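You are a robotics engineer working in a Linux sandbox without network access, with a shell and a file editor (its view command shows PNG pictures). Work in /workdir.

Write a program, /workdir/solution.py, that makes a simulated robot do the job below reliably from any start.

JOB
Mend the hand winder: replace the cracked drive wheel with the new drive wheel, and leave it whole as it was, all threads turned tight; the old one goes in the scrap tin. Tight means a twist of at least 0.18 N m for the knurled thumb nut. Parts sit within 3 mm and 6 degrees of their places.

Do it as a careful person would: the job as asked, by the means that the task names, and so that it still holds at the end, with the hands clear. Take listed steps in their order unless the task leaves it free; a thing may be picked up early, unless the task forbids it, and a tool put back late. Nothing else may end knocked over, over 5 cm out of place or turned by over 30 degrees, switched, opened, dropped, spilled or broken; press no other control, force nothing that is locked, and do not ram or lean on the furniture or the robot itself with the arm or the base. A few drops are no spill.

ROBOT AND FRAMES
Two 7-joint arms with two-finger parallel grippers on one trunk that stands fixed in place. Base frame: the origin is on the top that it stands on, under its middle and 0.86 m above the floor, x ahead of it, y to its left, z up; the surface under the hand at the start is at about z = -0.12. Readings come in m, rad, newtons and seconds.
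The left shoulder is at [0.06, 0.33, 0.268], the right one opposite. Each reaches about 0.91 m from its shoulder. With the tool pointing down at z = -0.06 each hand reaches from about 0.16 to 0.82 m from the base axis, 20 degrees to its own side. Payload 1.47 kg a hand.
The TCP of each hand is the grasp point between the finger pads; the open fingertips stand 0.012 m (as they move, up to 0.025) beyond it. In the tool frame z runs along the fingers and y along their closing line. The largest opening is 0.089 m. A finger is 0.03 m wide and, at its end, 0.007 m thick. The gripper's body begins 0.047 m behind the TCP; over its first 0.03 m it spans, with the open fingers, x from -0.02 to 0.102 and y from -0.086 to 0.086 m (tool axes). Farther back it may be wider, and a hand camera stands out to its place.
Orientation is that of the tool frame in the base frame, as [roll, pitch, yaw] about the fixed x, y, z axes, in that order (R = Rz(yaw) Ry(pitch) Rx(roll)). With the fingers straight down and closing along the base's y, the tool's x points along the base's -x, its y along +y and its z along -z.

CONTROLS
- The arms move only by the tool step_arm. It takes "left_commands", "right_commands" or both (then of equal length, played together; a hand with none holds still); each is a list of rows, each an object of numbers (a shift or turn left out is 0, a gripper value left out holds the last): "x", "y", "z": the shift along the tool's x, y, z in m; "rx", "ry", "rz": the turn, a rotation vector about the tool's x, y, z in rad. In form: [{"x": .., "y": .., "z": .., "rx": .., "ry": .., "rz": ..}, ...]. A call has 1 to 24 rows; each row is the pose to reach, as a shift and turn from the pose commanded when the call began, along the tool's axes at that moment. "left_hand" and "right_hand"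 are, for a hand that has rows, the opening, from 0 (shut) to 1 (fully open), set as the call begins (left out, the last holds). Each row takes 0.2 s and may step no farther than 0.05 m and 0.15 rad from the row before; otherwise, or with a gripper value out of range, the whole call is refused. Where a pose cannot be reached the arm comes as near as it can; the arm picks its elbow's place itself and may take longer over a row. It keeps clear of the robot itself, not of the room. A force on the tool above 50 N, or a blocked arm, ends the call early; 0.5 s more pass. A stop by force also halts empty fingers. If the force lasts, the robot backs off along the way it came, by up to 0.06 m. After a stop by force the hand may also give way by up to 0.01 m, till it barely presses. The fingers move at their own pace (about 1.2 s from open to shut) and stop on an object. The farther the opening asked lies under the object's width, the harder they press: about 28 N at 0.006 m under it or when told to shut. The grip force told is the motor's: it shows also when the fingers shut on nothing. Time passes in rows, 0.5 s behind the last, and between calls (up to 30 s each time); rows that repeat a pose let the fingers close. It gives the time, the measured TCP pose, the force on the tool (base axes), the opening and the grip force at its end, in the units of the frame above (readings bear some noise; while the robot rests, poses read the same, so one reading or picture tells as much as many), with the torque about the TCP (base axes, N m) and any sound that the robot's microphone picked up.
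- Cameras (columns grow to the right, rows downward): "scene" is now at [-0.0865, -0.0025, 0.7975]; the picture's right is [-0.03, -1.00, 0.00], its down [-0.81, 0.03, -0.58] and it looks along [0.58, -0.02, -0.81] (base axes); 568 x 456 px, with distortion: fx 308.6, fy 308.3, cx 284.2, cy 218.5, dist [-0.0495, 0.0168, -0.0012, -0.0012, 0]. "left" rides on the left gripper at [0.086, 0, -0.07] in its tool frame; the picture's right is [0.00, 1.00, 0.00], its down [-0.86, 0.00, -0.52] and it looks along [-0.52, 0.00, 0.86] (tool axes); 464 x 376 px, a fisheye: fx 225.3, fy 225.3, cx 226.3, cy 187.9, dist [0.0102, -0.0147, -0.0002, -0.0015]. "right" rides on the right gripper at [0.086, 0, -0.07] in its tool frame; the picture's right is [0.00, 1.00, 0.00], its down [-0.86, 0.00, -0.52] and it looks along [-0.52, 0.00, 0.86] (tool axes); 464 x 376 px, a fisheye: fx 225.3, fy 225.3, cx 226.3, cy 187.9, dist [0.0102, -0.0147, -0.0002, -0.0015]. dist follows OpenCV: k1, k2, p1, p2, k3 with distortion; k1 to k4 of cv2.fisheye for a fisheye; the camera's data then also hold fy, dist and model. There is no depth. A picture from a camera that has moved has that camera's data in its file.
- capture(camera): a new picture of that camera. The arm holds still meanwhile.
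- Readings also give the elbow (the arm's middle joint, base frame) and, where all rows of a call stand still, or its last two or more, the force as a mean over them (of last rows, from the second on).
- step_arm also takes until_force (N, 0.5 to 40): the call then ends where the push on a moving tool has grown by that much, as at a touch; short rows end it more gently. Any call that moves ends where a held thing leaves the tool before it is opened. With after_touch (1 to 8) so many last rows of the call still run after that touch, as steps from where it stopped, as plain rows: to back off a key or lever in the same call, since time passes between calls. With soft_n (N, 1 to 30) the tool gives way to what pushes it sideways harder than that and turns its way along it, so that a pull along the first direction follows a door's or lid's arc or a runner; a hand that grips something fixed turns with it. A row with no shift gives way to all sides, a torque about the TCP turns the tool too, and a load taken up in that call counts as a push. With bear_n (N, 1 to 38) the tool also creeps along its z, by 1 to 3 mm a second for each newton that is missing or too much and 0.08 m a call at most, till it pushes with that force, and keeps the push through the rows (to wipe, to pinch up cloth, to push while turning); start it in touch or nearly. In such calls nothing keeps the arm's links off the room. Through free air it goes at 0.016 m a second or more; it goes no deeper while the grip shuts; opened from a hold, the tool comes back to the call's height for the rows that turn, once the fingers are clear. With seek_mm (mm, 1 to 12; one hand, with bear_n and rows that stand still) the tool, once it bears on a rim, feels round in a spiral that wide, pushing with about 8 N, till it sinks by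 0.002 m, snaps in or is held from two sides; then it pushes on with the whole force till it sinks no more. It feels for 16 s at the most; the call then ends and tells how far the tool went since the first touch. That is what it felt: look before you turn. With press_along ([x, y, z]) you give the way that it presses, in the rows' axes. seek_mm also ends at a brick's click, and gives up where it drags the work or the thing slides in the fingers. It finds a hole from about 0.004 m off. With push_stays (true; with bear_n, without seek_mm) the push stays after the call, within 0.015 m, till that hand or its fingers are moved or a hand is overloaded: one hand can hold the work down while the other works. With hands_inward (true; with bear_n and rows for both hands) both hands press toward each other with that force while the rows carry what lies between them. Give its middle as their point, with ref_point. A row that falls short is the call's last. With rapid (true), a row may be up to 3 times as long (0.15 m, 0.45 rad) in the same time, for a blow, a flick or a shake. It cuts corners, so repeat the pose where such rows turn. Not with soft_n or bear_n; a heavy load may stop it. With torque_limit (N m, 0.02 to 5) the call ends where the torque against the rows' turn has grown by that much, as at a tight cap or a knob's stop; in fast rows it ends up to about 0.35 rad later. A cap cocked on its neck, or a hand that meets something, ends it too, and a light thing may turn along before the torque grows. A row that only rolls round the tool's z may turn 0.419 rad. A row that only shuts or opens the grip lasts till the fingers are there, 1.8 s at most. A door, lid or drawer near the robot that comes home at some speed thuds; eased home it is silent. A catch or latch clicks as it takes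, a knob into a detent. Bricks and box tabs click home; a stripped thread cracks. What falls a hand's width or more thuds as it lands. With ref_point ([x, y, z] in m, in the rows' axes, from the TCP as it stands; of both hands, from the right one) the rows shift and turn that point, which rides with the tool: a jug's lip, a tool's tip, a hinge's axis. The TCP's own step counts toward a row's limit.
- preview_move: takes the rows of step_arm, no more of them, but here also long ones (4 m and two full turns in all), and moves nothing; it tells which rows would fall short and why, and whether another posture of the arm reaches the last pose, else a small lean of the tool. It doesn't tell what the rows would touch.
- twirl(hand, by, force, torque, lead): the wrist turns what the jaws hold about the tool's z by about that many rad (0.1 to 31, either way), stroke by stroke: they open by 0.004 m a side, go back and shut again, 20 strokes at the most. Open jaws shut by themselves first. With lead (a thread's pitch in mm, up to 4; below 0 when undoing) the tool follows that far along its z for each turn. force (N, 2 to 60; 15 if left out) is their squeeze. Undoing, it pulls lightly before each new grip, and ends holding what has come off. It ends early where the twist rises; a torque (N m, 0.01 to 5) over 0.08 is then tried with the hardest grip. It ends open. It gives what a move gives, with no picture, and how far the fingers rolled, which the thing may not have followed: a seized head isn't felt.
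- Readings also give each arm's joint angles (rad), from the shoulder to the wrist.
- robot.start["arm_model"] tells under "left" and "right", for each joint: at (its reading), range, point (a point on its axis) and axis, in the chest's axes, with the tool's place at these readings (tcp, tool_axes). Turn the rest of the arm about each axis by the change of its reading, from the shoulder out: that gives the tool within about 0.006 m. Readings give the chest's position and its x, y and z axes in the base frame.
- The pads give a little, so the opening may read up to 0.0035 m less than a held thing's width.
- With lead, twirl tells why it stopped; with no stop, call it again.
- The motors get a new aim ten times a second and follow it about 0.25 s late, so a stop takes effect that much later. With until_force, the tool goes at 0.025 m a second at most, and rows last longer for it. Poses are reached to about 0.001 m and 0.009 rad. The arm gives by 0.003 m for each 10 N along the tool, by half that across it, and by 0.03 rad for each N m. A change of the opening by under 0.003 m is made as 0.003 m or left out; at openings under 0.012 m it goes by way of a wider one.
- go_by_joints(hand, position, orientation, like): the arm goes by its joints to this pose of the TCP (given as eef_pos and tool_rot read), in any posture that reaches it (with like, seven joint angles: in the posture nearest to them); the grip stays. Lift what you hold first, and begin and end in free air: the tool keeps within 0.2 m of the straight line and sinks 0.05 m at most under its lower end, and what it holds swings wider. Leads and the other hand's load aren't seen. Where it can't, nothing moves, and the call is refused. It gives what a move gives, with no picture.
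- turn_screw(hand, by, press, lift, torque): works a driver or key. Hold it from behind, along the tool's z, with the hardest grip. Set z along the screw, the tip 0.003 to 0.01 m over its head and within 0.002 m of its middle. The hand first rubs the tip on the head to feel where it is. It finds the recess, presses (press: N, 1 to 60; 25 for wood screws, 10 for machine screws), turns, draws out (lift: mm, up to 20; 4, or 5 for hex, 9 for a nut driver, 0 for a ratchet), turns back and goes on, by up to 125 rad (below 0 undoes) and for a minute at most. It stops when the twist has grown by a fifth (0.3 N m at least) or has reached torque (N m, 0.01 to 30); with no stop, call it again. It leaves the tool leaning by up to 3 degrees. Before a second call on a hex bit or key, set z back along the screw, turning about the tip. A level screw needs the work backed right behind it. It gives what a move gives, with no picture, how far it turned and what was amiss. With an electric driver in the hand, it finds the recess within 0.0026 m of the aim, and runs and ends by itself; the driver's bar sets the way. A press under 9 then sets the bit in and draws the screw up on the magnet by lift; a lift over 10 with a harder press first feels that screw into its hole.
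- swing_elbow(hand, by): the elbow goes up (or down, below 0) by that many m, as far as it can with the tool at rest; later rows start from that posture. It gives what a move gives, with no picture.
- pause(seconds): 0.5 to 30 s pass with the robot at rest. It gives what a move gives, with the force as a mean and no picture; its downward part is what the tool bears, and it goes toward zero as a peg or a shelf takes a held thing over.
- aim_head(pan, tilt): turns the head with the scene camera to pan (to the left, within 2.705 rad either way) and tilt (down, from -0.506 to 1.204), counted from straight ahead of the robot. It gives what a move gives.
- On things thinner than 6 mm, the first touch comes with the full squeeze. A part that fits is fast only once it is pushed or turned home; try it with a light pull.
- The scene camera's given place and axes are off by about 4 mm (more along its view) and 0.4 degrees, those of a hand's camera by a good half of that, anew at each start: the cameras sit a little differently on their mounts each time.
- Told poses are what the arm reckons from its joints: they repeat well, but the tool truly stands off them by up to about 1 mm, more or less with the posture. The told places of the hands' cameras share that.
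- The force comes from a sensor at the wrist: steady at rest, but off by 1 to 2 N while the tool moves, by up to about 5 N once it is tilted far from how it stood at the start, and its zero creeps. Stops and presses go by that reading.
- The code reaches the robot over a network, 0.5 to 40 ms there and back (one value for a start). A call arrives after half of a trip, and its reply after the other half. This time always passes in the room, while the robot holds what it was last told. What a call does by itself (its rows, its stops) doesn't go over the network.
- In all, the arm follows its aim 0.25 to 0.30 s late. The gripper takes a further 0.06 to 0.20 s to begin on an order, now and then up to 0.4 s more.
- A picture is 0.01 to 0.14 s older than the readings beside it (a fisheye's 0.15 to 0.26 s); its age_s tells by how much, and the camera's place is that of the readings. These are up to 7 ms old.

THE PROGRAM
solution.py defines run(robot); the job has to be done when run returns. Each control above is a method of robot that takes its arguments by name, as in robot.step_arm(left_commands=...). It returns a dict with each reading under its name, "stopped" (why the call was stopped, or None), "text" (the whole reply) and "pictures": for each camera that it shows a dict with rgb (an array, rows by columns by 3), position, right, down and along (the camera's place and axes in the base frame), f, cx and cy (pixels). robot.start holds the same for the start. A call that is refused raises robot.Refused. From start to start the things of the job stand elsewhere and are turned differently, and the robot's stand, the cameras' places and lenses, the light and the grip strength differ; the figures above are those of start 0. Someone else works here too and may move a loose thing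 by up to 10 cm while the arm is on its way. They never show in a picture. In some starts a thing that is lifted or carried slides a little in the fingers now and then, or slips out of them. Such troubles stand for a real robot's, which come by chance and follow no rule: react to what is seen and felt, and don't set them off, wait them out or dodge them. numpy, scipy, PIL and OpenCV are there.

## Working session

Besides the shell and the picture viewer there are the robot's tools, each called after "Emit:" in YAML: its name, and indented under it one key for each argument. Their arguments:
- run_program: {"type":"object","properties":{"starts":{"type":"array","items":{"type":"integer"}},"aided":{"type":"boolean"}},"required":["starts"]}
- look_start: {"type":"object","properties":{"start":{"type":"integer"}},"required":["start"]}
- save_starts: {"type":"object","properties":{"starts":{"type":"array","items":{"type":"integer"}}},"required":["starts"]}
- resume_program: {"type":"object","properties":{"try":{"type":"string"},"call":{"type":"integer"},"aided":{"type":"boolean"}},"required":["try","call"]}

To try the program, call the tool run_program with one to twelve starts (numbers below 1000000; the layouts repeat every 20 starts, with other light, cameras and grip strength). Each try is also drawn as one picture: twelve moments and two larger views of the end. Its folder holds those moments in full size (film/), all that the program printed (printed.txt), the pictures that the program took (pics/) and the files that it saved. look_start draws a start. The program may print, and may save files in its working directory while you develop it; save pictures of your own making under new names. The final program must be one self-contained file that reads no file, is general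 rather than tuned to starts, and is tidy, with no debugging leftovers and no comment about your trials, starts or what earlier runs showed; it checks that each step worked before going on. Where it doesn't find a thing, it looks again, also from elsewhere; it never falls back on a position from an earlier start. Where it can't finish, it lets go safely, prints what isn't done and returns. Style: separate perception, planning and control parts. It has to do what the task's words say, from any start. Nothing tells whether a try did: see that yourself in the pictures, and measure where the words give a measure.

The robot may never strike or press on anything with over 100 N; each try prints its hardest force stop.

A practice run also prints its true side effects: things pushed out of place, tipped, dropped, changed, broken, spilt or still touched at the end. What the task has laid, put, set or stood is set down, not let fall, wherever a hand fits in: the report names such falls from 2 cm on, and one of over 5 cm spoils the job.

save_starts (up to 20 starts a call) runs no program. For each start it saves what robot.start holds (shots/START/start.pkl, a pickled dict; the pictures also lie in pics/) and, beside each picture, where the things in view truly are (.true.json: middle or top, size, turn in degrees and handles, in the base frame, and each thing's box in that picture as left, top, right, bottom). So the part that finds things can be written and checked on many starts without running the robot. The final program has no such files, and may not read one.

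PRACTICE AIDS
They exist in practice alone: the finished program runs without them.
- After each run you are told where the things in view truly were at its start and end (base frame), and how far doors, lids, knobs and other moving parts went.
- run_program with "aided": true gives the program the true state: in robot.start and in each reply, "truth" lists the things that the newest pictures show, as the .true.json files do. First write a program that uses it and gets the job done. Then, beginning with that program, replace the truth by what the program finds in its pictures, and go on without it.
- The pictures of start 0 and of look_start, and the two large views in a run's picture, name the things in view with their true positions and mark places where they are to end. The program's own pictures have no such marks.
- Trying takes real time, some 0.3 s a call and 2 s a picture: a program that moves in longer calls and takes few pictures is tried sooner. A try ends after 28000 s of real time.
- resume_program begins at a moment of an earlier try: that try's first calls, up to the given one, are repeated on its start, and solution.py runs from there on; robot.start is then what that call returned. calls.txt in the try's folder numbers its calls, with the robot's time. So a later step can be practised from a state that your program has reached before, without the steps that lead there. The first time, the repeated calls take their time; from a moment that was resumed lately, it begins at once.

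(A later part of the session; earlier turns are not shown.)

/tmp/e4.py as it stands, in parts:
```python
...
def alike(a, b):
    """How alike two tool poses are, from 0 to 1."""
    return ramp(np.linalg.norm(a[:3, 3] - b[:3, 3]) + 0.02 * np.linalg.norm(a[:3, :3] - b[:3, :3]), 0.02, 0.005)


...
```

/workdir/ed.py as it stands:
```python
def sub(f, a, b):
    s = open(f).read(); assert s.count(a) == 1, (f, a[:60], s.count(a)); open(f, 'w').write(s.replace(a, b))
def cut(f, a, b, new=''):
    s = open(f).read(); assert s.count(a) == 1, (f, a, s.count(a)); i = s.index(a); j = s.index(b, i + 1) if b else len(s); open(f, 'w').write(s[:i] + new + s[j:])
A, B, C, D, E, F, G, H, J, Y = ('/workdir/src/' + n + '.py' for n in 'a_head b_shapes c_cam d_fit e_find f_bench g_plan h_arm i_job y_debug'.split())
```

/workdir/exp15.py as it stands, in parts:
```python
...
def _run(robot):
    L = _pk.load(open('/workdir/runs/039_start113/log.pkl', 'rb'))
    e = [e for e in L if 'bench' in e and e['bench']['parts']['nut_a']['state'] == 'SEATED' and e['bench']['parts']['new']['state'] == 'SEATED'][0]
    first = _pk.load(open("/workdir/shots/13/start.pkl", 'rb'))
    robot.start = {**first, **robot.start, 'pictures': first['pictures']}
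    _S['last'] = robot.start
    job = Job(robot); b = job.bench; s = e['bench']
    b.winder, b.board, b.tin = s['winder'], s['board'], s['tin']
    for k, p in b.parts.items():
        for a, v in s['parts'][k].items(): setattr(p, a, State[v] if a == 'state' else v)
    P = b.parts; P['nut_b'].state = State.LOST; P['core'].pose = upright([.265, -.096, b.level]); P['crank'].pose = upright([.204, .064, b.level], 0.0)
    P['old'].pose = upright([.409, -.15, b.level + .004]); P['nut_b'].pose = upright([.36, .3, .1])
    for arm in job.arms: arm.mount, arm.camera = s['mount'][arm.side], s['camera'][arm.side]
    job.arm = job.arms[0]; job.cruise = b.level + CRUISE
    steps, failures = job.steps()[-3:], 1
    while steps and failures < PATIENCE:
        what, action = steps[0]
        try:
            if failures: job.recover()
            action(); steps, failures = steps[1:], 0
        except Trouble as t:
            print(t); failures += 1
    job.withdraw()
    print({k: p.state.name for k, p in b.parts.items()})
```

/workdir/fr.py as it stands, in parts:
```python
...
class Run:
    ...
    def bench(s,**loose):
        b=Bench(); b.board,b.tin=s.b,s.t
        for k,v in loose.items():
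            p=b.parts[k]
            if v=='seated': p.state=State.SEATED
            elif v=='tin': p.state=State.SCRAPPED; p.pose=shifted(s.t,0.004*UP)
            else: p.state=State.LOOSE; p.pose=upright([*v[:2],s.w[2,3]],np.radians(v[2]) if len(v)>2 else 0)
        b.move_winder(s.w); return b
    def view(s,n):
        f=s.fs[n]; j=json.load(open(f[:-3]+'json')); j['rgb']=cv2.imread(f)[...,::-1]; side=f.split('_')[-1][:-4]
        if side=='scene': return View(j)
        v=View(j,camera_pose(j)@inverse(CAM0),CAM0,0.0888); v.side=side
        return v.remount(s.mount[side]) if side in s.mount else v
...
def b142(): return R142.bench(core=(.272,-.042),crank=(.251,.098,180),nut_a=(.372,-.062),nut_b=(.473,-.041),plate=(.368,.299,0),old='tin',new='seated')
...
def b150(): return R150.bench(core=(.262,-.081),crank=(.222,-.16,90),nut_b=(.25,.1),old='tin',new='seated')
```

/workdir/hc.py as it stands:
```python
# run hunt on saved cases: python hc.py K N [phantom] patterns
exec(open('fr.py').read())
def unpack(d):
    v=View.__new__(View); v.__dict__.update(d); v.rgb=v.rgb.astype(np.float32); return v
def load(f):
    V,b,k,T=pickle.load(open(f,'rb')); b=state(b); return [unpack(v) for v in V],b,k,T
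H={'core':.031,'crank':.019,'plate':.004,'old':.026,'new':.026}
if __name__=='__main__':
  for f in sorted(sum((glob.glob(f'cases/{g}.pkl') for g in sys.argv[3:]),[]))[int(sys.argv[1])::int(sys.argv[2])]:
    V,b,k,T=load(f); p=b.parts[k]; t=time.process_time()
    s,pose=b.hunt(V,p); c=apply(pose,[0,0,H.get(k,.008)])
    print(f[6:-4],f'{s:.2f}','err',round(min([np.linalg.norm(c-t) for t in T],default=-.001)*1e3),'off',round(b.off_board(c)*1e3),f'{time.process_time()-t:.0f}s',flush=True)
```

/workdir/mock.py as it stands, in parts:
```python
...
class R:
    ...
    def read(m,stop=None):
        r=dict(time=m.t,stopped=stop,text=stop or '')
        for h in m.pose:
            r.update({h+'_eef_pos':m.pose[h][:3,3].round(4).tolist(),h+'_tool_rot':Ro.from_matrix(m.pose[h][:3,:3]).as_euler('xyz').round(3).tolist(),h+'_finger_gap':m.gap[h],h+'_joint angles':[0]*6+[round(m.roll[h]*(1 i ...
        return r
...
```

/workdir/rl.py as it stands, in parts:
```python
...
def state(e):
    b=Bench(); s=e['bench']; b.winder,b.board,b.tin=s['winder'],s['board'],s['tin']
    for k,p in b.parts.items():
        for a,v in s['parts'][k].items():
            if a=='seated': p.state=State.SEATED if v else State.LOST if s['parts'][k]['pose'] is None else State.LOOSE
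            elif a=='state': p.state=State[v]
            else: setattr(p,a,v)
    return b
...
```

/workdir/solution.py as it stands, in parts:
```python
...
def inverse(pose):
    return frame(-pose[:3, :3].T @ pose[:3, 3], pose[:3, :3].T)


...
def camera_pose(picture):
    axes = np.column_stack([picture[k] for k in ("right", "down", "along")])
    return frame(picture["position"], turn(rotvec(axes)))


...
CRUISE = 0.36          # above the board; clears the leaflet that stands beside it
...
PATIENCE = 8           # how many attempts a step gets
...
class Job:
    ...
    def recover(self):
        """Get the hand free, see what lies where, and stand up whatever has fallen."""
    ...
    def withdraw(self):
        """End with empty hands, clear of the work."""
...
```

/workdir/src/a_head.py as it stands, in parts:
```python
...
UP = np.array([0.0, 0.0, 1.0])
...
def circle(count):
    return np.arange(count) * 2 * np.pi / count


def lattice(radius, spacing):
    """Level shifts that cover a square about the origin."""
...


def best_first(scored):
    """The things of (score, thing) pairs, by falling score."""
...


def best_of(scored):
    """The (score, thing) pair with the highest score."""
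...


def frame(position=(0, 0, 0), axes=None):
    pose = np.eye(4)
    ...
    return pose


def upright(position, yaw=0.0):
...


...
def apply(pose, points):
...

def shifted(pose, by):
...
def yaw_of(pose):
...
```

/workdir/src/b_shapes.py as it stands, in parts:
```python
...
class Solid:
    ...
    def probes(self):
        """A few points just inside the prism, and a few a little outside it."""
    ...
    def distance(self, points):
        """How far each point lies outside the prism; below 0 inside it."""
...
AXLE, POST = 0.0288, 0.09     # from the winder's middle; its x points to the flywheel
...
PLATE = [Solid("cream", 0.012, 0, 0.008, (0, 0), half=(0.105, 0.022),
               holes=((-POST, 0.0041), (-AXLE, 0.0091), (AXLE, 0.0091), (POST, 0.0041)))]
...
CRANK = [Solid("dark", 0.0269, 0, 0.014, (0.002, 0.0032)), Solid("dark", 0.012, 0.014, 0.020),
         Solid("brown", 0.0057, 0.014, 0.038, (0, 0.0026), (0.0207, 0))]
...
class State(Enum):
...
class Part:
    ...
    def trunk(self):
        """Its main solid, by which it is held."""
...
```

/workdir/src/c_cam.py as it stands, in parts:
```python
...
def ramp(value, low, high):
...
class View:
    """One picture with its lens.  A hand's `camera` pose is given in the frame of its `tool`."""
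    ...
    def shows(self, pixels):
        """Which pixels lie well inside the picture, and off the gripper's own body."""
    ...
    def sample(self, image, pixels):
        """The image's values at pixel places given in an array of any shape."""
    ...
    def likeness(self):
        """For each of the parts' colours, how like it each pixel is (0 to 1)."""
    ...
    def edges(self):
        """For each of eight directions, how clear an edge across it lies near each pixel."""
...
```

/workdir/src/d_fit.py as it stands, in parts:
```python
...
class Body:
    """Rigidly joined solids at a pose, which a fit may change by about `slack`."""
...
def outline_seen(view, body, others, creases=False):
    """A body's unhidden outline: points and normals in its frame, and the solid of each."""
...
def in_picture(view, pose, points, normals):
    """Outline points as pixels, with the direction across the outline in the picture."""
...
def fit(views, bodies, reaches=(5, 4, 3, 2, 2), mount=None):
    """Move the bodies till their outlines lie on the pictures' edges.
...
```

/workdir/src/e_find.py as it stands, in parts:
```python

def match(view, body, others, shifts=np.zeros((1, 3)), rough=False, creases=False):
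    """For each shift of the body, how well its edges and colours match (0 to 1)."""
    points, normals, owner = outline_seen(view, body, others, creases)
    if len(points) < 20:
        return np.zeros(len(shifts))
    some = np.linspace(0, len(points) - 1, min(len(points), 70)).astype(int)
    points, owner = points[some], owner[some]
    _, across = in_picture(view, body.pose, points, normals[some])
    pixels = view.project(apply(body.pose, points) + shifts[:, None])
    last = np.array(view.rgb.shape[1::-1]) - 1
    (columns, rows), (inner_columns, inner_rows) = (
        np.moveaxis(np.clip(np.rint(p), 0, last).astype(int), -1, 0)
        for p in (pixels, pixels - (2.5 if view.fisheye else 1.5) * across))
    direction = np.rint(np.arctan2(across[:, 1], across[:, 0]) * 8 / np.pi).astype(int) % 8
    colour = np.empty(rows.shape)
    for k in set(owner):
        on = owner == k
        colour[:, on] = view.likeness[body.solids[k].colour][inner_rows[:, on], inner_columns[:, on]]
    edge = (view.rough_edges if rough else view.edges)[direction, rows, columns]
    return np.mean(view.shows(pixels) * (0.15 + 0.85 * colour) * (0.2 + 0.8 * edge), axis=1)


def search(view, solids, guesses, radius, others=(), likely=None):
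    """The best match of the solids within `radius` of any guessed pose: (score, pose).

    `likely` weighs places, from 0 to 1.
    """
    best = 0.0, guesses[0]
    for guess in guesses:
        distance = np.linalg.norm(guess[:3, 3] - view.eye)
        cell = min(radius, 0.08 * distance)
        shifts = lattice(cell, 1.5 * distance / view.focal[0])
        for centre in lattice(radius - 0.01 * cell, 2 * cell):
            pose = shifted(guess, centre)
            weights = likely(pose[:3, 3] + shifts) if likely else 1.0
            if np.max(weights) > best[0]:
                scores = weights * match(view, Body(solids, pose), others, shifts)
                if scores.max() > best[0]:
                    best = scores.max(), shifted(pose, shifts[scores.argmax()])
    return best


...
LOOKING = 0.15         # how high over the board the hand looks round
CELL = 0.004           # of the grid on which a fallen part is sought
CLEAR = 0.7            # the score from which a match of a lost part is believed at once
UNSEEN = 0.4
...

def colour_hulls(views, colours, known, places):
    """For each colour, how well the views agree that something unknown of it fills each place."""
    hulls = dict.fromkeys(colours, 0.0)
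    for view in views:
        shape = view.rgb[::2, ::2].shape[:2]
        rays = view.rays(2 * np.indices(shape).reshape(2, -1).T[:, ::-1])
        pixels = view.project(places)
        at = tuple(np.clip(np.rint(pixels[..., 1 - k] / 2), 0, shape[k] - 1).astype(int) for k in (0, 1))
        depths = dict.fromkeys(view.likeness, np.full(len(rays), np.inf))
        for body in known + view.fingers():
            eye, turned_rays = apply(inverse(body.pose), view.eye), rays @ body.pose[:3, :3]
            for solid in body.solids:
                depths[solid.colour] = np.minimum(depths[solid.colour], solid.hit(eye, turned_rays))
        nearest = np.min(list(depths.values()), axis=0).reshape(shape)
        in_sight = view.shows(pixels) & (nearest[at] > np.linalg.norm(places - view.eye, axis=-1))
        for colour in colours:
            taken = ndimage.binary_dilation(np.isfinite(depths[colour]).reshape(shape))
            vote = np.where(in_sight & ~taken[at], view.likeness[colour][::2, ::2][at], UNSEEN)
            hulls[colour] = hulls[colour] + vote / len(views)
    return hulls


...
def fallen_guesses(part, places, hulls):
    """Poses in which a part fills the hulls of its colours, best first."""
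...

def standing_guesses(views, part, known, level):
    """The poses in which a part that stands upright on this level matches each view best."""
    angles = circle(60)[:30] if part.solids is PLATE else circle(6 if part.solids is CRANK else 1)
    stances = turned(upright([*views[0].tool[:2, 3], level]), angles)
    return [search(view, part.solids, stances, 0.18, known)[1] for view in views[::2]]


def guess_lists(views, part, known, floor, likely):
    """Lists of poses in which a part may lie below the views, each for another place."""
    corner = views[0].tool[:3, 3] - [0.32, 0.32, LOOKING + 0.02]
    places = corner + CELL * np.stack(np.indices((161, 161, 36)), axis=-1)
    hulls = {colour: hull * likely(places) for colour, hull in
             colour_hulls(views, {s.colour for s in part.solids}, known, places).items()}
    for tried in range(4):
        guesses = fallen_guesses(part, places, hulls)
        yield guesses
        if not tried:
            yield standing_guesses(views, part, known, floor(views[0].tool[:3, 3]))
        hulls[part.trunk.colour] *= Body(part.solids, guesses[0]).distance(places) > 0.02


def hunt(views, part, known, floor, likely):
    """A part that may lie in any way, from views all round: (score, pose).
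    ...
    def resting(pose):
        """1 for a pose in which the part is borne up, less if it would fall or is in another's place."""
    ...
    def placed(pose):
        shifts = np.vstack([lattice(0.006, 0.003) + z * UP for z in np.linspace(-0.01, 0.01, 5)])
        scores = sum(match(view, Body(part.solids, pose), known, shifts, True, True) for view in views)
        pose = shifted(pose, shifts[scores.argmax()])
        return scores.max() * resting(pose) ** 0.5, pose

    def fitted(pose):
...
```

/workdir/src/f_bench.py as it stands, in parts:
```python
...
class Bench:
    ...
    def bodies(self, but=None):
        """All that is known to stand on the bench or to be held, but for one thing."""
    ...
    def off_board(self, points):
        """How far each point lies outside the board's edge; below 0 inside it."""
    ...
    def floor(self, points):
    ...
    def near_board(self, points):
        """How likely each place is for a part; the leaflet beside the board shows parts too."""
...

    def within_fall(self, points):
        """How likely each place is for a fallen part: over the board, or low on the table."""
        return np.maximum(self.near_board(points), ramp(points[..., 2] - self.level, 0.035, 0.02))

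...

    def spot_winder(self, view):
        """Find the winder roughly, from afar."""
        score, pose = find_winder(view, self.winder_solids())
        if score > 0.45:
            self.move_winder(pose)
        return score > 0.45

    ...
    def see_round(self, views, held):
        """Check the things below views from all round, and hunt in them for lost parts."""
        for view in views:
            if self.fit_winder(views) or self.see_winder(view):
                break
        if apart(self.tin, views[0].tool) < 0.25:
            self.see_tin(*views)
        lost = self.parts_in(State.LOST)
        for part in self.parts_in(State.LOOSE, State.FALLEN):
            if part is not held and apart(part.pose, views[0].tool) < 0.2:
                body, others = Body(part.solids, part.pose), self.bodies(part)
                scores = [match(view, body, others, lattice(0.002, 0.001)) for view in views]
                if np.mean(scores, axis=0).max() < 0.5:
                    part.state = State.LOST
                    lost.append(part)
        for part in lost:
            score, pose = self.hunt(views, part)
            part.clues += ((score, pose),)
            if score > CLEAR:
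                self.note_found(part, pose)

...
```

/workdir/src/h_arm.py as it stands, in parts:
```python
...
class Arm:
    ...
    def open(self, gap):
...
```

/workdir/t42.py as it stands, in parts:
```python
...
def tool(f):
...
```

View /workdir/v/a.png

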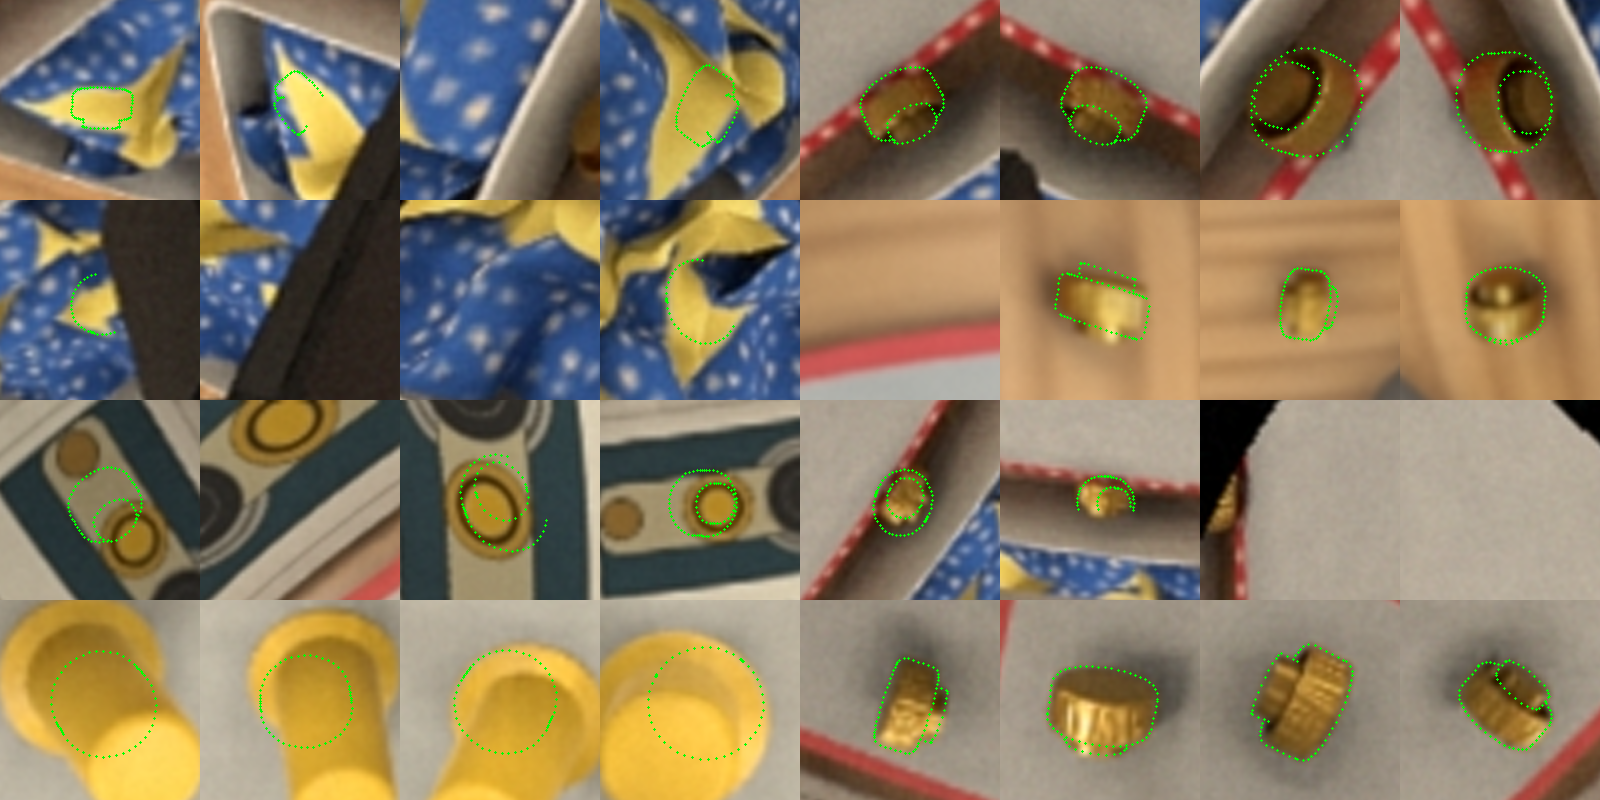

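```bash
cd /workdir; cat > t47.py <<'EOF'
__name__='x'; exec(open('hc.py').read())
def feats(V,body,known):
    f=Body(body.solids,body.pose,(1e-5,)*6); fit(V,[f,*known],(2,))
    outs=[];ins=[]
    for v in V:
        pts,nr,ow=outline_seen(v,body,known)
        if len(pts)<20: continue
        px,ac=in_picture(v,body.pose,pts,nr)
        outs.append(v.sample(v.likeness['brass'],px+4*ac).mean()); ins.append(v.sample(v.likeness['brass'],px-2.5*ac).mean())
    return round(f.support,2),np.array(outs),np.array(ins)
for n,(s,pose) in {**pickle.load(open('p0.pkl','rb')),**pickle.load(open('p1.pkl','rb'))}.items():
    V,b,k,T=load(f'cases/{n}.pkl'); p=b.parts[k]; print(n,round(s,2),*feats(V,Body(p.solids,pose),b.bodies(p)))
V,b,k,T=load('cases/042_142_318_plate.pkl'); p=b.parts[k]; t=time.process_time(); known=b.bodies(p)
for g in guess_lists(V,p,known,b.floor,b.within_fall):
    print(round(time.process_time()-t),[apply(x,p.middle) for x in g[:2]],[np.ravel([match(v,Body(PLATE,x),known,creases=True) for v in V]) for x in g[:2]])
EOF
OMP_NUM_THREADS=1 python t47.py
```

```text
038_113_76_nut_b 0.5 0.47 [0.303 0.079 0.573] [0.982 0.405 0.91 ]
040_113_23_nut_b 0.42 0.66 [0.    0.351] [0.648 0.918]
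038_113_20_nut_b 0.35 0.51 [0.293 0.41  0.238] [0.45  0.918 0.842]
040_113_71_nut_b 0.31 0.69 [0.   0.03] [1. 1.]
038_113_4_nut_b 0.38 0.67 [0.142 0.151 0.164 0.142] [0.76  0.743 0.87  0.829]
042_150_591_nut_b 0.63 0.7 [0.046 0.02  0.102] [0.887 0.963 0.953]
040_113_37_nut_b 0.35 0.62 [0.011 0.057] [0.713 0.841]
040_113_159_nut_b 0.69 0.9 [0.003 0.    0.02  0.141] [0.968 0.95  0.938 0.955]
3 [array([0.33 , 0.446, 0.004]), array([0.33 , 0.438, 0.024])] [array([0.849, 0.871, 0.438, 0.463]), array([0.579, 0.615, 0.833, 0.865])]
126 [array([0.399, 0.384, 0.012]), array([0.399, 0.385, 0.012])] [array([0.76 , 0.796, 0.714, 0.603]), array([0.742, 0.808, 0.731, 0.645])]
127 [array([0.338, 0.386, 0.008]), array([0.338, 0.386, 0.012])] [array([0.387, 0.473, 0.213, 0.192]), array([0.313, 0.363, 0.175, 0.18 ])]
129 [array([0.35 , 0.378, 0.08 ]), array([0.43 , 0.39 , 0.072])] [array([0.817, 0.565, 0.211, 0.187]), array([0.768, 0.628, 0.137, 0.212])]
131 [array([0.37 , 0.358, 0.036]), array([0.35 , 0.354, 0.04 ])] [array([0.233, 0.24 , 0.318, 0.224]), array([0.389, 0.377, 0.169, 0.188])]
```

```bash
cd /workdir; cat > e9.py <<'EOF'
from ed import *
cut(E, "def standing_guesses(", "def guess_lists(", '''def best_shift(views, body, others, shifts):
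    """The shift of a body that roughly matches all views best: (score, pose)."""
    scores = sum(match(view, body, others, shifts, True, True) for view in views)
    return scores.max(), shifted(body.pose, shifts[scores.argmax()])


def standing_guesses(views, part, floor):
    """Poses below the views in which a part that stands upright matches them, best first."""
    angles = circle(60)[:30] if part.solids is PLATE else circle(6 if part.solids is CRANK else 1)
    stances = [upright([*place[:2], floor(place)], angle)
               for place in views[0].tool[:3, 3] + lattice(0.1, 0.1) for angle in angles]
    return best_first(best_shift(views, Body(part.solids, pose), (), lattice(0.05, 0.004))
                      for pose in stances)[:20]


''')
sub(E, """        yield guesses
        if not tried:
            yield standing_guesses(views, part, known, floor(views[0].tool[:3, 3]))
""", """        yield guesses if tried else guesses + standing_guesses(views, part, floor)
""")
sub(E, """        scores = sum(match(view, Body(part.solids, pose), known, shifts, True, True) for view in views)
        pose = shifted(pose, shifts[scores.argmax()])
        return scores.max() * resting(pose) ** 0.5, pose
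""", """        score, pose = best_shift(views, Body(part.solids, pose), known, shifts)
        return score * resting(pose) ** 0.5, pose
""")
sub(E, """    return np.mean(view.shows(pixels) * (0.15 + 0.85 * colour) * (0.2 + 0.8 * edge), axis=1)
""", """    weights = 1 / (np.bincount(direction)[direction] + 4) if creases else None
    return np.average(view.shows(pixels) * (0.15 + 0.85 * colour) * (0.2 + 0.8 * edge), 1, weights)
""")
EOF
PYTHONPATH=. python e9.py; cat > hc.py <<'EOF'
# run hunt on saved cases: python hc.py K N patterns ; a pattern with :part hunts for a phantom twin
exec(open('fr.py').read())
import copy,os
def unpack(d):
    v=View.__new__(View); v.__dict__.update(d); v.rgb=v.rgb.astype(np.float32); return v
def load(name):
    f,_,ph=name.partition(':')
    V,b,k,T=pickle.load(open(f'cases/{f}.pkl','rb')); b=state(b); p=b.parts[k]
    if ph:
        if os.path.exists(f'res/{f}.pkl') and ph!='x':
            s,pose=pickle.load(open(f'res/{f}.pkl','rb')); p.pose,p.state=pose,State.FALLEN
        p=copy.copy(b.parts[ph]); p.state=State.LOST; T=[]; k=ph
    return [unpack(v) for v in V],b,k,p,T
H={'core':.031,'crank':.019,'plate':.004,'old':.026,'new':.026}
if __name__=='__main__':
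  os.makedirs('res',exist_ok=True)
  names=sorted(f[6:-4]+c+ph for g in sys.argv[3:] for pat,c,phs in [g.partition(':')] for ph in phs.split(',') for f in glob.glob(f'cases/{pat}.pkl'))
  for n in names[int(sys.argv[1])::int(sys.argv[2])]:
    V,b,k,p,T=load(n); t=time.process_time()
    s,pose=b.hunt(V,p); c=apply(pose,[0,0,H.get(k,.008)]); pickle.dump((s,pose),open(f'res/{n}.pkl','wb'))
    print(n,f'{s:.2f}','e',round(min([np.linalg.norm(c-t) for t in T],default=-.001)*1e3),'off',round(b.off_board(c)*1e3),f'{time.process_time()-t:.0f}s',flush=True)
EOF
rm cases/038_113_0_nut_b.pkl
export OMP_NUM_THREADS=1; (python hc.py 0 2 '*' > o1 2>&1 & python hc.py 1 2 '*' > o2 2>&1; wait); cat o1 o2 | sort | paste - - 
```

```text
Still running in the background as job /tmp/bash_jobs.1000/3225c9650526 (pid 10606).
```

```bash
cat /tmp/bash_jobs.1000/3225c9650526/stdout
```

```text
021_21_129_crank 0.77 e 1 off -88 19s	021_21_276_plate 0.90 e 1 off -110 34s
021_21_62_core 0.92 e 1 off -87 13s	021_21_92_core 0.94 e 1 off -140 13s
021_22_138_crank 0.77 e 1 off -31 20s	021_22_86_crank 0.86 e 1 off -63 18s
021_25_305_new 0.77 e 2 off -108 14s	021_25_337_new 0.87 e 2 off -120 13s
021_25_413_plate 0.90 e 1 off -60 30s	021_25_61_core 0.78 e 2 off -80 12s
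021_25_95_core 0.88 e 1 off -108 12s	021_29_117_crank 0.79 e 0 off -80 18s
021_29_181_nut_a 0.86 e 0 off -145 13s	021_29_211_nut_a 0.85 e 1 off -140 12s
021_29_343_old 0.78 e 1 off -59 16s	021_29_432_plate 0.62 e 1 off -111 83s
021_29_464_core 0.88 e 1 off -79 14s	021_29_82_crank 0.79 e 1 off -87 17s
021_33_191_nut_b 0.88 e 1 off -147 13s	021_33_223_nut_b 0.84 e 1 off -116 12s
021_33_304_new 0.89 e 1 off -118 14s	021_33_335_new 0.89 e 1 off -60 12s
021_33_397_plate 0.87 e 1 off -78 32s	021_34_151_core 0.85 e 1 off -60 16s
021_34_251_nut_a 0.81 e 1 off -152 10s	021_34_284_nut_a 0.71 e 1 off -157 16s
021_34_318_nut_a 0.94 e 1 off -136 11s	021_34_623_plate 0.81 e 1 off -144 43s
021_34_63_core 0.77 e 1 off -82 11s	022_21_30_plate 0.92 e 1 off -109 31s
023_21_28_plate 0.80 e 1 off -98 39s	024_33_28_plate 0.82 e 1 off -78 32s
024_33_76_plate 0.78 e 1 off -78 41s	025_29_38_core 0.89 e 0 off -79 11s
025_29_6_plate 0.63 e 0 off -111 62s	028_29_38_core 0.88 e 1 off -79 10s
028_29_66_plate 0.74 e 1 off -110 32s	028_29_6_plate 0.63 e 0 off -111 107s
030_41_436_nut_a 0.81 e 1 off -140 17s	030_43_199_nut_b 0.88 e 1 off -39 13s
030_45_215_plate 0.90 e 1 off -121 54s	030_47_405_nut_a 0.90 e 1 off -120 14s
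030_48_186_nut_a 0.86 e -1 off -118 16s	030_48_220_nut_a 0.64 e -1 off -76 39s
030_48_250_nut_a 0.80 e 1 off -78 12s	030_48_40_new 0.85 e 1 off -100 15s
030_48_552_nut_a 0.84 e 1 off -139 14s	033_74_141_nut_a 0.84 e -1 off -17 14s
033_74_174_nut_a 0.64 e -1 off -38 38s	033_74_207_nut_a 0.83 e 1 off -41 13s
033_76_249_old 0.76 e 0 off -121 16s	035_84_218_plate 0.79 e 0 off -149 58s
035_84_267_plate 0.94 e -1 off -148 42s	035_84_292_plate 0.92 e 0 off -114 39s
035_84_377_new 0.67 e -1 off -57 59s	035_84_401_new 0.66 e -1 off -55 38s
035_84_432_new 0.84 e 1 off -80 17s	038_113_12_nut_b 0.36 e 8 off -5 37s
038_113_20_nut_b 0.35 e 499 off 60 29s	038_113_4_nut_b 0.38 e 112 off 90 52s
038_113_76_nut_b 0.47 e 117 off 91 33s	039_113_211_plate 0.90 e 1 off -122 44s
039_113_243_plate 0.87 e 1 off -95 41s	040_113_159_nut_b 0.66 e 1 off -44 28s
040_113_191_nut_b 0.86 e 1 off -42 18s	040_113_23_nut_b 0.41 e 130 off 131 29s
040_113_37_nut_b 0.34 e 15 off -11 46s	040_113_71_nut_b 0.32 e 316 off 53 27s
040_113_9_nut_b 0.40 e 112 off 89 34s	042_142_318_plate 0.72 e 1 off -35 40s
042_150_591_nut_b 0.61 e 2 off 62 25s	042_150_605_nut_b 0.54 e 2 off 60 42s
042_150_620_nut_b 0.53 e 5 off 65 27s	
```

```bash
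cd /workdir; export OMP_NUM_THREADS=1; A="042_142_318_plate:plate,core,crank,new,nut_a 038_113_76_nut_b:plate,core,crank,new 040_113_71_nut_b:plate,core,crank,new 042_150_620_nut_b:plate,core,crank,new 021_21_276_plate:plate,core,crank,new,nut_a"; (python hc.py 0 2 $A > o1 2>&1 & python hc.py 1 2 $A > o2 2>&1; wait); cat o1 o2 | sort | paste - - 
```

```text
Still running in the background as job /tmp/bash_jobs.1000/fa5c6ac379cf (pid 10937).
```

```bash
cd /workdir; cat /tmp/bash_jobs.1000/fa5c6ac379cf/stdout; cat > t48.py <<'EOF'
__name__='x'; exec(open('hc.py').read())
def feats(V,body,known):
    f=Body(body.solids,body.pose,(1e-5,)*6); fit(V,[f,*known],(2,))
    cl=[]
    for v in V:
        pts,nr,ow=outline_seen(v,body,known)
        if len(pts)<20: continue
        px,ac=in_picture(v,body.pose,pts,nr)
        cl.append(v.sample(v.edges.max(axis=0),px[:,None]+ac[:,None]*np.array([6,8,10])[:,None]).mean())
    return f'sup {f.support:.2f} clut {np.mean(cl):.2f} n {len(cl)}'
for f in sorted(glob.glob('res/*.pkl')):
    n=f[4:-4]; s,pose=pickle.load(open(f,'rb')); V,b,k,p,T=load(n); c=apply(pose,[0,0,H.get(k,.008)])
    true=':' not in n and (not T or min(np.linalg.norm(c-t) for t in T)<0.02)
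    if s<0.78 or not true: print('T' if true else 'F',f'{s:.2f}',n,feats(V,Body(p.solids,pose),b.bodies(p)),'off',round(b.off_board(c)*1e3))
EOF
OMP_NUM_THREADS=1 python t48.py | sort
```

```text
021_21_276_plate:core 0.29 e -1 off 103 38s	021_21_276_plate:crank 0.41 e -1 off 52 52s
021_21_276_plate:new 0.28 e -1 off 112 36s	021_21_276_plate:nut_a 0.28 e -1 off -40 32s
021_21_276_plate:plate 0.52 e -1 off -35 77s	038_113_76_nut_b:core 0.39 e -1 off 110 33s
038_113_76_nut_b:crank 0.22 e -1 off 17 55s	038_113_76_nut_b:new 0.31 e -1 off 99 40s
038_113_76_nut_b:plate 0.40 e -1 off 18 78s	040_113_71_nut_b:core 0.27 e -1 off -99 34s
040_113_71_nut_b:crank 0.35 e -1 off -34 54s	040_113_71_nut_b:new 0.12 e -1 off -66 33s
040_113_71_nut_b:plate 0.24 e -1 off 10 67s	042_142_318_plate:core 0.34 e -1 off 135 34s
042_142_318_plate:crank 0.17 e -1 off 10 50s	042_142_318_plate:new 0.37 e -1 off 150 38s
042_142_318_plate:nut_a 0.54 e -1 off 131 32s	042_142_318_plate:plate 0.50 e -1 off 22 76s
042_150_620_nut_b:core 0.41 e -1 off 103 32s	042_150_620_nut_b:crank 0.36 e -1 off 173 47s
042_150_620_nut_b:new 0.20 e -1 off 77 40s	042_150_620_nut_b:plate 0.49 e -1 off 22 70s
F 0.12 040_113_71_nut_b:new sup 0.91 clut 0.50 n 4 off -66
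F 0.17 042_142_318_plate:crank sup 0.41 clut 0.62 n 4 off 10
F 0.20 042_150_620_nut_b:new sup 0.54 clut 0.76 n 2 off 77
F 0.22 038_113_76_nut_b:crank sup 0.38 clut 0.66 n 4 off 17
F 0.24 040_113_71_nut_b:plate sup 0.41 clut 0.46 n 4 off 10
F 0.27 040_113_71_nut_b:core sup 0.90 clut 0.34 n 4 off -99
F 0.28 021_21_276_plate:new sup 0.51 clut 0.62 n 3 off 112
F 0.28 021_21_276_plate:nut_a sup 0.92 clut 0.46 n 3 off -40
F 0.29 021_21_276_plate:core sup 0.47 clut 0.54 n 3 off 103
F 0.31 038_113_76_nut_b:new sup 0.44 clut 0.74 n 3 off 99
F 0.32 040_113_71_nut_b sup 0.68 clut 0.51 n 3 off 53
F 0.34 042_142_318_plate:core sup 0.56 clut 0.69 n 3 off 135
F 0.35 038_113_20_nut_b sup 0.51 clut 0.51 n 3 off 60
F 0.35 040_113_71_nut_b:crank sup 0.39 clut 0.53 n 4 off -34
F 0.36 042_150_620_nut_b:crank sup 0.41 clut 0.71 n 3 off 173
F 0.37 042_142_318_plate:new sup 0.47 clut 0.74 n 3 off 150
F 0.38 038_113_4_nut_b sup 0.41 clut 0.71 n 3 off 90
F 0.39 038_113_76_nut_b:core sup 0.65 clut 0.71 n 3 off 110
F 0.40 038_113_76_nut_b:plate sup 0.58 clut 0.63 n 4 off 18
F 0.40 040_113_9_nut_b sup 0.33 clut 0.72 n 3 off 89
F 0.41 021_21_276_plate:crank sup 0.53 clut 0.61 n 3 off 52
F 0.41 040_113_23_nut_b sup 0.66 clut 0.67 n 2 off 131
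F 0.41 042_150_620_nut_b:core sup 0.60 clut 0.74 n 3 off 103
F 0.47 038_113_76_nut_b sup 0.51 clut 0.76 n 3 off 91
F 0.49 042_150_620_nut_b:plate sup 0.61 clut 0.69 n 4 off 22
F 0.50 042_142_318_plate:plate sup 0.66 clut 0.62 n 4 off 22
F 0.52 021_21_276_plate:plate sup 0.56 clut 0.67 n 3 off -35
F 0.54 042_142_318_plate:nut_a sup 0.58 clut 0.73 n 3 off 131
T 0.34 040_113_37_nut_b sup 0.62 clut 0.62 n 2 off -11
T 0.36 038_113_12_nut_b sup 0.61 clut 0.65 n 2 off -5
T 0.53 042_150_620_nut_b sup 0.83 clut 0.53 n 2 off 65
T 0.54 042_150_605_nut_b sup 0.70 clut 0.33 n 3 off 60
T 0.61 042_150_591_nut_b sup 0.69 clut 0.33 n 3 off 62
T 0.62 021_29_432_plate sup 0.95 clut 0.39 n 4 off -111
T 0.63 025_29_6_plate sup 0.96 clut 0.41 n 4 off -111
T 0.63 028_29_6_plate sup 0.96 clut 0.40 n 4 off -111
T 0.64 030_48_220_nut_a sup 0.93 clut 0.27 n 4 off -76
T 0.64 033_74_174_nut_a sup 0.87 clut 0.33 n 4 off -38
T 0.66 035_84_401_new sup 0.77 clut 0.37 n 4 off -55
T 0.66 040_113_159_nut_b sup 0.90 clut 0.34 n 4 off -44
T 0.67 035_84_377_new sup 0.75 clut 0.45 n 4 off -57
T 0.71 021_34_284_nut_a sup 0.97 clut 0.22 n 4 off -157
T 0.72 042_142_318_plate sup 0.92 clut 0.46 n 4 off -35
T 0.74 028_29_66_plate sup 0.85 clut 0.35 n 4 off -110
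T 0.76 033_76_249_old sup 0.96 clut 0.43 n 4 off -121
T 0.77 021_21_129_crank sup 0.91 clut 0.33 n 4 off -88
T 0.77 021_22_138_crank sup 0.87 clut 0.44 n 4 off -31
T 0.77 021_25_305_new sup 0.87 clut 0.43 n 4 off -108
T 0.77 021_34_63_core sup 0.91 clut 0.27 n 4 off -82
T 0.78 021_29_343_old sup 0.97 clut 0.42 n 4 off -59
```

```bash
cd /workdir; cat > e10.py <<'EOF'
from ed import *
cut(E, "CLEAR = 0.7", "\n\ndef colour_hulls", """CLEAR = 0.55           # the score from which a match of a lost part is believed at once
FAINT = 0.2            # the score from which it is believed when there is no better one
""")
sub(E, "[at], UNSEEN)", "[at], 0.4)")
sub(E, '''def match(view, body, others, shifts=np.zeros((1, 3)), rough=False, creases=False):
    """For each shift of the body, how well its edges and colours match (0 to 1)."""
    points, normals, owner = outline_seen(view, body, others, creases)
''', '''def match(view, body, others, shifts=np.zeros((1, 3)), rough=False, strict=False):
    """For each shift of the body, how well its edges and colours match (0 to 1).

    A `strict` match asks for its creases too, and counts edges of all directions about alike.
    """
    points, normals, owner = outline_seen(view, body, others, creases=strict)
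''')
sub(E, "[direction] + 4) if creases else None", "[direction] + 4) if strict else None")
sub(E, '''def search(view, solids,''', '''def clutter(views, body, others):
    """How full of edges the pictures are just round a body (0 to 1)."""
    samples = []
    for view in views:
        pixels, across = in_picture(view, body.pose, *outline_seen(view, body, others)[:2])
        samples += [view.sample(view.edges.max(axis=0), pixels + k * across) for k in (6, 8, 10)]
    return np.vstack([[0], *samples]).mean()


def search(view, solids,''')
sub(E, "others, shifts, True, True) for view", "others, shifts, rough=True, strict=True) for view")
cut(E, "def standing_guesses(", None, '''def standing_guesses(views, part, bench):
    """Poses below the views in which a part that stands upright matches them, best first."""
    angles = circle(60)[:30] if part.solids is PLATE else circle(6 if part.solids is CRANK else 1)
    stances = [upright([*place[:2], bench.floor(place)], angle)
               for place in views[0].tool[:3, 3] + lattice(0.1, 0.1) for angle in angles]
    return best_first(best_shift(views, Body(part.solids, pose), (), lattice(0.05, 0.004))
                      for pose in stances)[:20]


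def guess_lists(views, part, bench):
    """Lists of poses in which a part may lie below the views, each for another place."""
    corner = views[0].tool[:3, 3] - [0.32, 0.32, LOOKING + 0.02]
    places = corner + CELL * np.stack(np.indices((161, 161, 36)), axis=-1)
    likely = np.maximum(bench.near_board(places), ramp(places[..., 2] - bench.level, 0.035, 0.02))
    hulls = colour_hulls(views, {s.colour for s in part.solids}, bench.bodies(part), places)
    hulls = {colour: hull * likely for colour, hull in hulls.items()}
    for tried in range(4):
        guesses = fallen_guesses(part, places, hulls)
        yield guesses if tried else guesses + standing_guesses(views, part, bench)
        hulls[part.trunk.colour] *= Body(part.solids, guesses[0]).distance(places) > 0.02


def resting(part, pose, bench):
    """1 for a pose in which a part is borne up, less if it would fall or is in another's place."""
    known, points = bench.bodies(part), apply(pose, part.skin)
    gaps = np.min([points[:, 2] - bench.floor(points), *(b.distance(points) for b in known)], axis=0)
    feet = points[gaps < max(gaps.min(), 0) + 0.003] - apply(pose, part.middle)
    overhang = max(np.min(feet[:, :2] @ [np.cos(a), np.sin(a)]) for a in circle(24))
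    inner = apply(pose, part.trunk.probes()[0])
    overlap = np.mean(np.min([body.distance(inner) for body in known], axis=0) < 0)
    doubt = (np.interp(abs(gaps.min()), (0.001, 0.005, 0.008, 0.016), (0, 0.3, 0.3, 0.7))
             + 0.1 * ramp(overhang, 0.002, 0.006) + 0.9 * ramp(overlap, 0.25, 0.55))
    return max(1 - doubt, 0)


def hunt(views, part, bench):
    """A part that may lie in any way, from views all round: (score, pose)."""
    known = bench.bodies(part)

    def levelled(pose):
        middle = apply(pose, part.middle)
        return upright([*middle[:2], bench.floor(middle)], yaw_of(pose))

    def placed(pose):
        shifts = np.vstack([lattice(0.006, 0.003) + z * UP for z in np.linspace(-0.01, 0.01, 5)])
        score, pose = best_shift(views, Body(part.solids, pose), known, shifts)
        return score * resting(part, pose, bench) ** 0.5, pose

    def fitted(pose):
        body = Body(part.solids, pose, (0.004, 0.004, 0.004, 0.15, 0.15, 0.15))
        fit(views, [body, *known], (8, 6, 4, 3, 2, 2))
        scores = [match(view, body, known, strict=True) for view in views]
        score = np.sum(scores) / max(np.count_nonzero(scores), 3) * body.support
        # Away from the board, only what stands out from a plain table is trusted in full.
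        trust = max(bench.near_board(body.pose[:3, 3]), ramp(clutter(views, body, known), 0.65, 0.45))
        return score * trust * resting(part, body.pose, bench), body.pose

    found = []
    for guesses in guess_lists(views, part, bench):
        poses = best_first(map(fitted, best_first(map(placed, guesses))[:10]))[:3]
        poses.append(placed(levelled(poses[0]))[1])
        if part.solids is PLATE:    # its two large holes may have been taken for each other
            poses += [placed(pose @ frame((x, 0, 0)))[1] for pose in poses[::3]
                      for x in (-2 * AXLE, 2 * AXLE)]
        found += map(fitted, poses)
        if best_of(found)[0] > CLEAR:
            break
    return best_of(found)

''')
cut(F, "    def within_fall(", "    def spot_winder(")
sub(F, "self.hunt(views, part)", "hunt(views, part, self)")
EOF
PYTHONPATH=. python e10.py; sed -i 's/b\.hunt(V,p)/hunt(V,p,b)/' hc.py; export OMP_NUM_THREADS=1;  A="04* 038* 02[58]* 021_29* 035* 033* 030_48* 042_142_318_plate:plate,nut_a 021_21_276_plate:plate,crank 042_150_620_nut_b:core"; (python hc.py 0 2 $A > o1 2>&1 & python hc.py 1 2 $A > o2 2>&1; wait); cat o1 o2 | sort | paste - - 
```

```text
Still running in the background as job /tmp/bash_jobs.1000/f3114e5775cb (pid 10988).
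```

```bash
cat /tmp/bash_jobs.1000/f3114e5775cb/stdout
```

```text
021_21_276_plate:crank 0.16 e -1 off -25 52s	021_21_276_plate:plate 0.29 e -1 off -35 76s
021_29_117_crank 0.69 e 0 off -80 17s	021_29_181_nut_a 0.67 e 0 off -145 12s
021_29_211_nut_a 0.78 e 1 off -140 12s	021_29_343_old 0.75 e 1 off -59 14s
021_29_432_plate 0.59 e 1 off -111 35s	021_29_464_core 0.76 e 1 off -79 14s
021_29_82_crank 0.70 e 1 off -87 20s	025_29_38_core 0.78 e 0 off -79 14s
025_29_6_plate 0.60 e 0 off -111 34s	028_29_38_core 0.75 e 1 off -79 13s
028_29_66_plate 0.63 e 1 off -110 34s	028_29_6_plate 0.60 e 0 off -111 32s
030_48_186_nut_a 0.61 e -1 off -118 12s	030_48_220_nut_a 0.59 e -1 off -76 11s
030_48_250_nut_a 0.69 e 1 off -78 11s	030_48_40_new 0.80 e 1 off -100 13s
030_48_552_nut_a 0.72 e 1 off -140 11s	033_74_141_nut_a 0.64 e -1 off -17 12s
033_74_174_nut_a 0.56 e -1 off -38 12s	033_74_207_nut_a 0.71 e 1 off -40 11s
033_76_249_old 0.73 e 0 off -121 13s	035_84_218_plate 0.76 e 0 off -149 33s
035_84_267_plate 0.75 e -1 off -148 35s	035_84_292_plate 0.67 e 0 off -114 34s
035_84_377_new 0.50 e -1 off -57 41s	035_84_401_new 0.51 e -1 off -55 41s
035_84_432_new 0.76 e 1 off -80 14s	038_113_12_nut_b 0.21 e 9 off -5 34s
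038_113_20_nut_b 0.19 e 492 off 37 37s	038_113_4_nut_b 0.26 e 6 off 0 38s
038_113_76_nut_b 0.22 e 3 off 2 37s	040_113_159_nut_b 0.60 e 1 off -44 12s
040_113_191_nut_b 0.76 e 1 off -42 13s	040_113_23_nut_b 0.25 e 7 off 0 38s
040_113_37_nut_b 0.24 e 19 off -14 36s	040_113_71_nut_b 0.16 e 303 off 36 38s
040_113_9_nut_b 0.23 e 6 off 0 37s	042_142_318_plate 0.66 e 1 off -35 35s
042_142_318_plate:nut_a 0.16 e -1 off 131 36s	042_142_318_plate:plate 0.32 e -1 off 22 81s
042_150_591_nut_b 0.52 e 1 off 63 32s	042_150_605_nut_b 0.38 e 2 off 60 35s
042_150_620_nut_b 0.34 e 3 off 64 34s	042_150_620_nut_b:core 0.12 e -1 off 103 31s
```

```bash
cd /workdir; cat > t49.py <<'EOF'
exec(open('fr.py').read())
def packb(b): return dict(winder=b.winder,board=b.board,tin=b.tin,parts={k:dict(seat=p.seat,pose=p.pose,state=p.state.name) for k,p in b.parts.items()})
a=b150(); a.parts['nut_b'].state=State.LOST
pickle.dump({150:(packb(a),3),142:(packb(b142()),5)},open('states.pkl','wb'))
EOF
python t49.py; cat > exp16.py <<'EOF'

# practice only: carry on from a typed-in state
def _run(robot):
    s, left = _pk.load(open('/workdir/states.pkl', 'rb'))[START]
    first = _pk.load(open(f"/workdir/shots/{START % 20}/start.pkl", 'rb'))
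    robot.start = {**first, **robot.start, 'pictures': first['pictures']}
    _S['last'] = robot.start
    job = Job(robot); b = job.bench
    b.winder, b.board, b.tin = s['winder'], s['board'], s['tin']
    for k, p in b.parts.items():
        for a, v in s['parts'][k].items(): setattr(p, a, State[v] if a == 'state' else v)
    job.arm = job.arms[0]; job.cruise = b.level + CRUISE
    steps, failures = job.steps()[-left:][:1], 1
    while steps and failures < PATIENCE:
        what, action = steps[0]
        try:
            if failures: job.recover()
            action(); steps, failures = steps[1:], 0
        except Trouble as t:
            print(t); failures += 1
    job.withdraw()
    print({k: p.state.name for k, p in b.parts.items()})
EOF
(cat src/[a-y]_*.py exp16.py; echo "START=150") > solution.py; python - <<'EOF'
import glob
for run,pic in (('042_start150',591),('042_start142',318)):
    caps=[l for l in open(f'/workdir/runs/{run}/calls.txt') if 'capture' in l]
    ns=sorted({int(f.split('/')[-1].split('_')[0]) for f in glob.glob(f'/workdir/runs/{run}/pics/*.png')})[1:]
    print(len(caps),len(ns)); i=ns.index(pic); print(caps[i-1],caps[i])
EOF
```

```text
186 186
530 937.8 s capture
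 539 947.9 s capture

141 141
265 458.1 s capture
 276 474.8 s capture
```

Emit:
resume_program:
  try: "042_start150"
  call: 536
  aided: true

```text
start 150: the program ran to its end; ended at 1054 s after 132 calls; force stops 0; side effects: none; picture: runs/043_start150/film.png
truly, at the start (base frame, m): large flywheel middle [0.332, 0.129, 0.05], turned -90.0 degrees; drive wheel middle [0.239, 0.047, 0.034], turned 31.0 degrees; bridge plate middle [0.332, 0.1, 0.052], turned -90.0 degrees; winding core middle [0.332, 0.071, 0.089], turned -90.0 degrees; knurled thumb nut middle [0.332, 0.19, 0.064], turned -90.0 degrees; knurled thumb nut middle [0.332, 0.01, 0.064], turned -90.0 degrees; hand crank middle [0.332, 0.129, 0.077], turned -90.0 degrees; scrap tin top [0.407, -0.15, 0.012], turned -90.0 degrees; scrap tin middle [0.407, -0.15, 0.022], turned -90.0 degrees; winder base middle [0.332, 0.1, 0.037], turned -90.0 degrees; hand winder leaflet middle [0.592, 0.1, 0.133], turned -90.0 degrees; mending board middle [0.322, 0.1, 0.004], turned -90.0 degrees; blue napkin middle [0.414, 0.525, 0.02], its own corners [[0.337, 0.591, 0.004], [0.329, 0.444, 0.006], [0.492, 0.441, 0.004], [0.496, 0.609, 0.022]], 41% lying open; napkin tray middle [0.327, 0.525, 0.02], turned -90.0 degrees; red napkin middle [0.237, 0.522, 0.022], its own corners [[0.157, 0.609, 0.004], [0.177, 0.441, 0.021], [0.323, 0.445, 0.006], [0.317, 0.602, 0.004]], 40% lying open
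truly, at the end (base frame, m): large flywheel middle [0.331, 0.13, 0.05], turned -90.0 degrees; drive wheel middle [0.332, 0.072, 0.052], turned -14.0 degrees; bridge plate middle [0.332, 0.101, 0.052], turned -90.0 degrees; winding core middle [0.262, -0.081, 0.039], turned -90.0 degrees; knurled thumb nut middle [0.331, 0.191, 0.064], turned 177.0 degrees; knurled thumb nut middle [0.1, 0.083, 0.013], turned 180.0 degrees; hand crank middle [0.222, -0.16, 0.027], turned -90.0 degrees; cracked drive wheel middle [0.408, -0.15, 0.038], turned 0.0 degrees; scrap tin top [0.407, -0.15, 0.012], turned -90.0 degrees; blue napkin middle [0.414, 0.525, 0.02], its own corners [[0.337, 0.591, 0.004], [0.329, 0.444, 0.006], [0.492, 0.441, 0.004], [0.496, 0.609, 0.022]], 41% lying open; napkin tray middle [0.327, 0.525, 0.02], turned -90.0 degrees; red napkin middle [0.237, 0.522, 0.022], its own corners [[0.157, 0.609, 0.004], [0.177, 0.441, 0.021], [0.323, 0.445, 0.006], [0.317, 0.602, 0.004]], 40% lying open
the hand's camera does not show the winder
the hand's camera does not show the winder
the hand's camera does not show the winder
the hand's camera does not show the winder
the hand's camera does not show the winder
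the hand's camera does not show the winder
the hand's camera does not show the winder
{'core': 'LOOSE', 'crank': 'LOOSE', 'nut_a': 'SEATED', 'nut_b': 'LOST', 'plate': 'SEATED', 'old': 'SCRAPPED', 'new': 'SEATED'}
[132] end
```

```bash
cd /workdir; python - <<'EOF'
s=open('exp16.py').read()
s=s.replace("    job.arm = job.arms[0]","""    for arm in job.arms:
        arm.camera = inverse(frame(first[arm.side + '_eef_pos'], Rotation.from_euler('xyz', first[arm.side + '_tool_rot']).as_matrix())) @ camera_pose(first['pictures'][arm.side])
    job.arm = job.arms[0]""")
open('exp16.py','w').write(s)
EOF
(cat src/[a-y]_*.py exp16.py; echo "START=150") > solution.py
```

```text
(no output)
```

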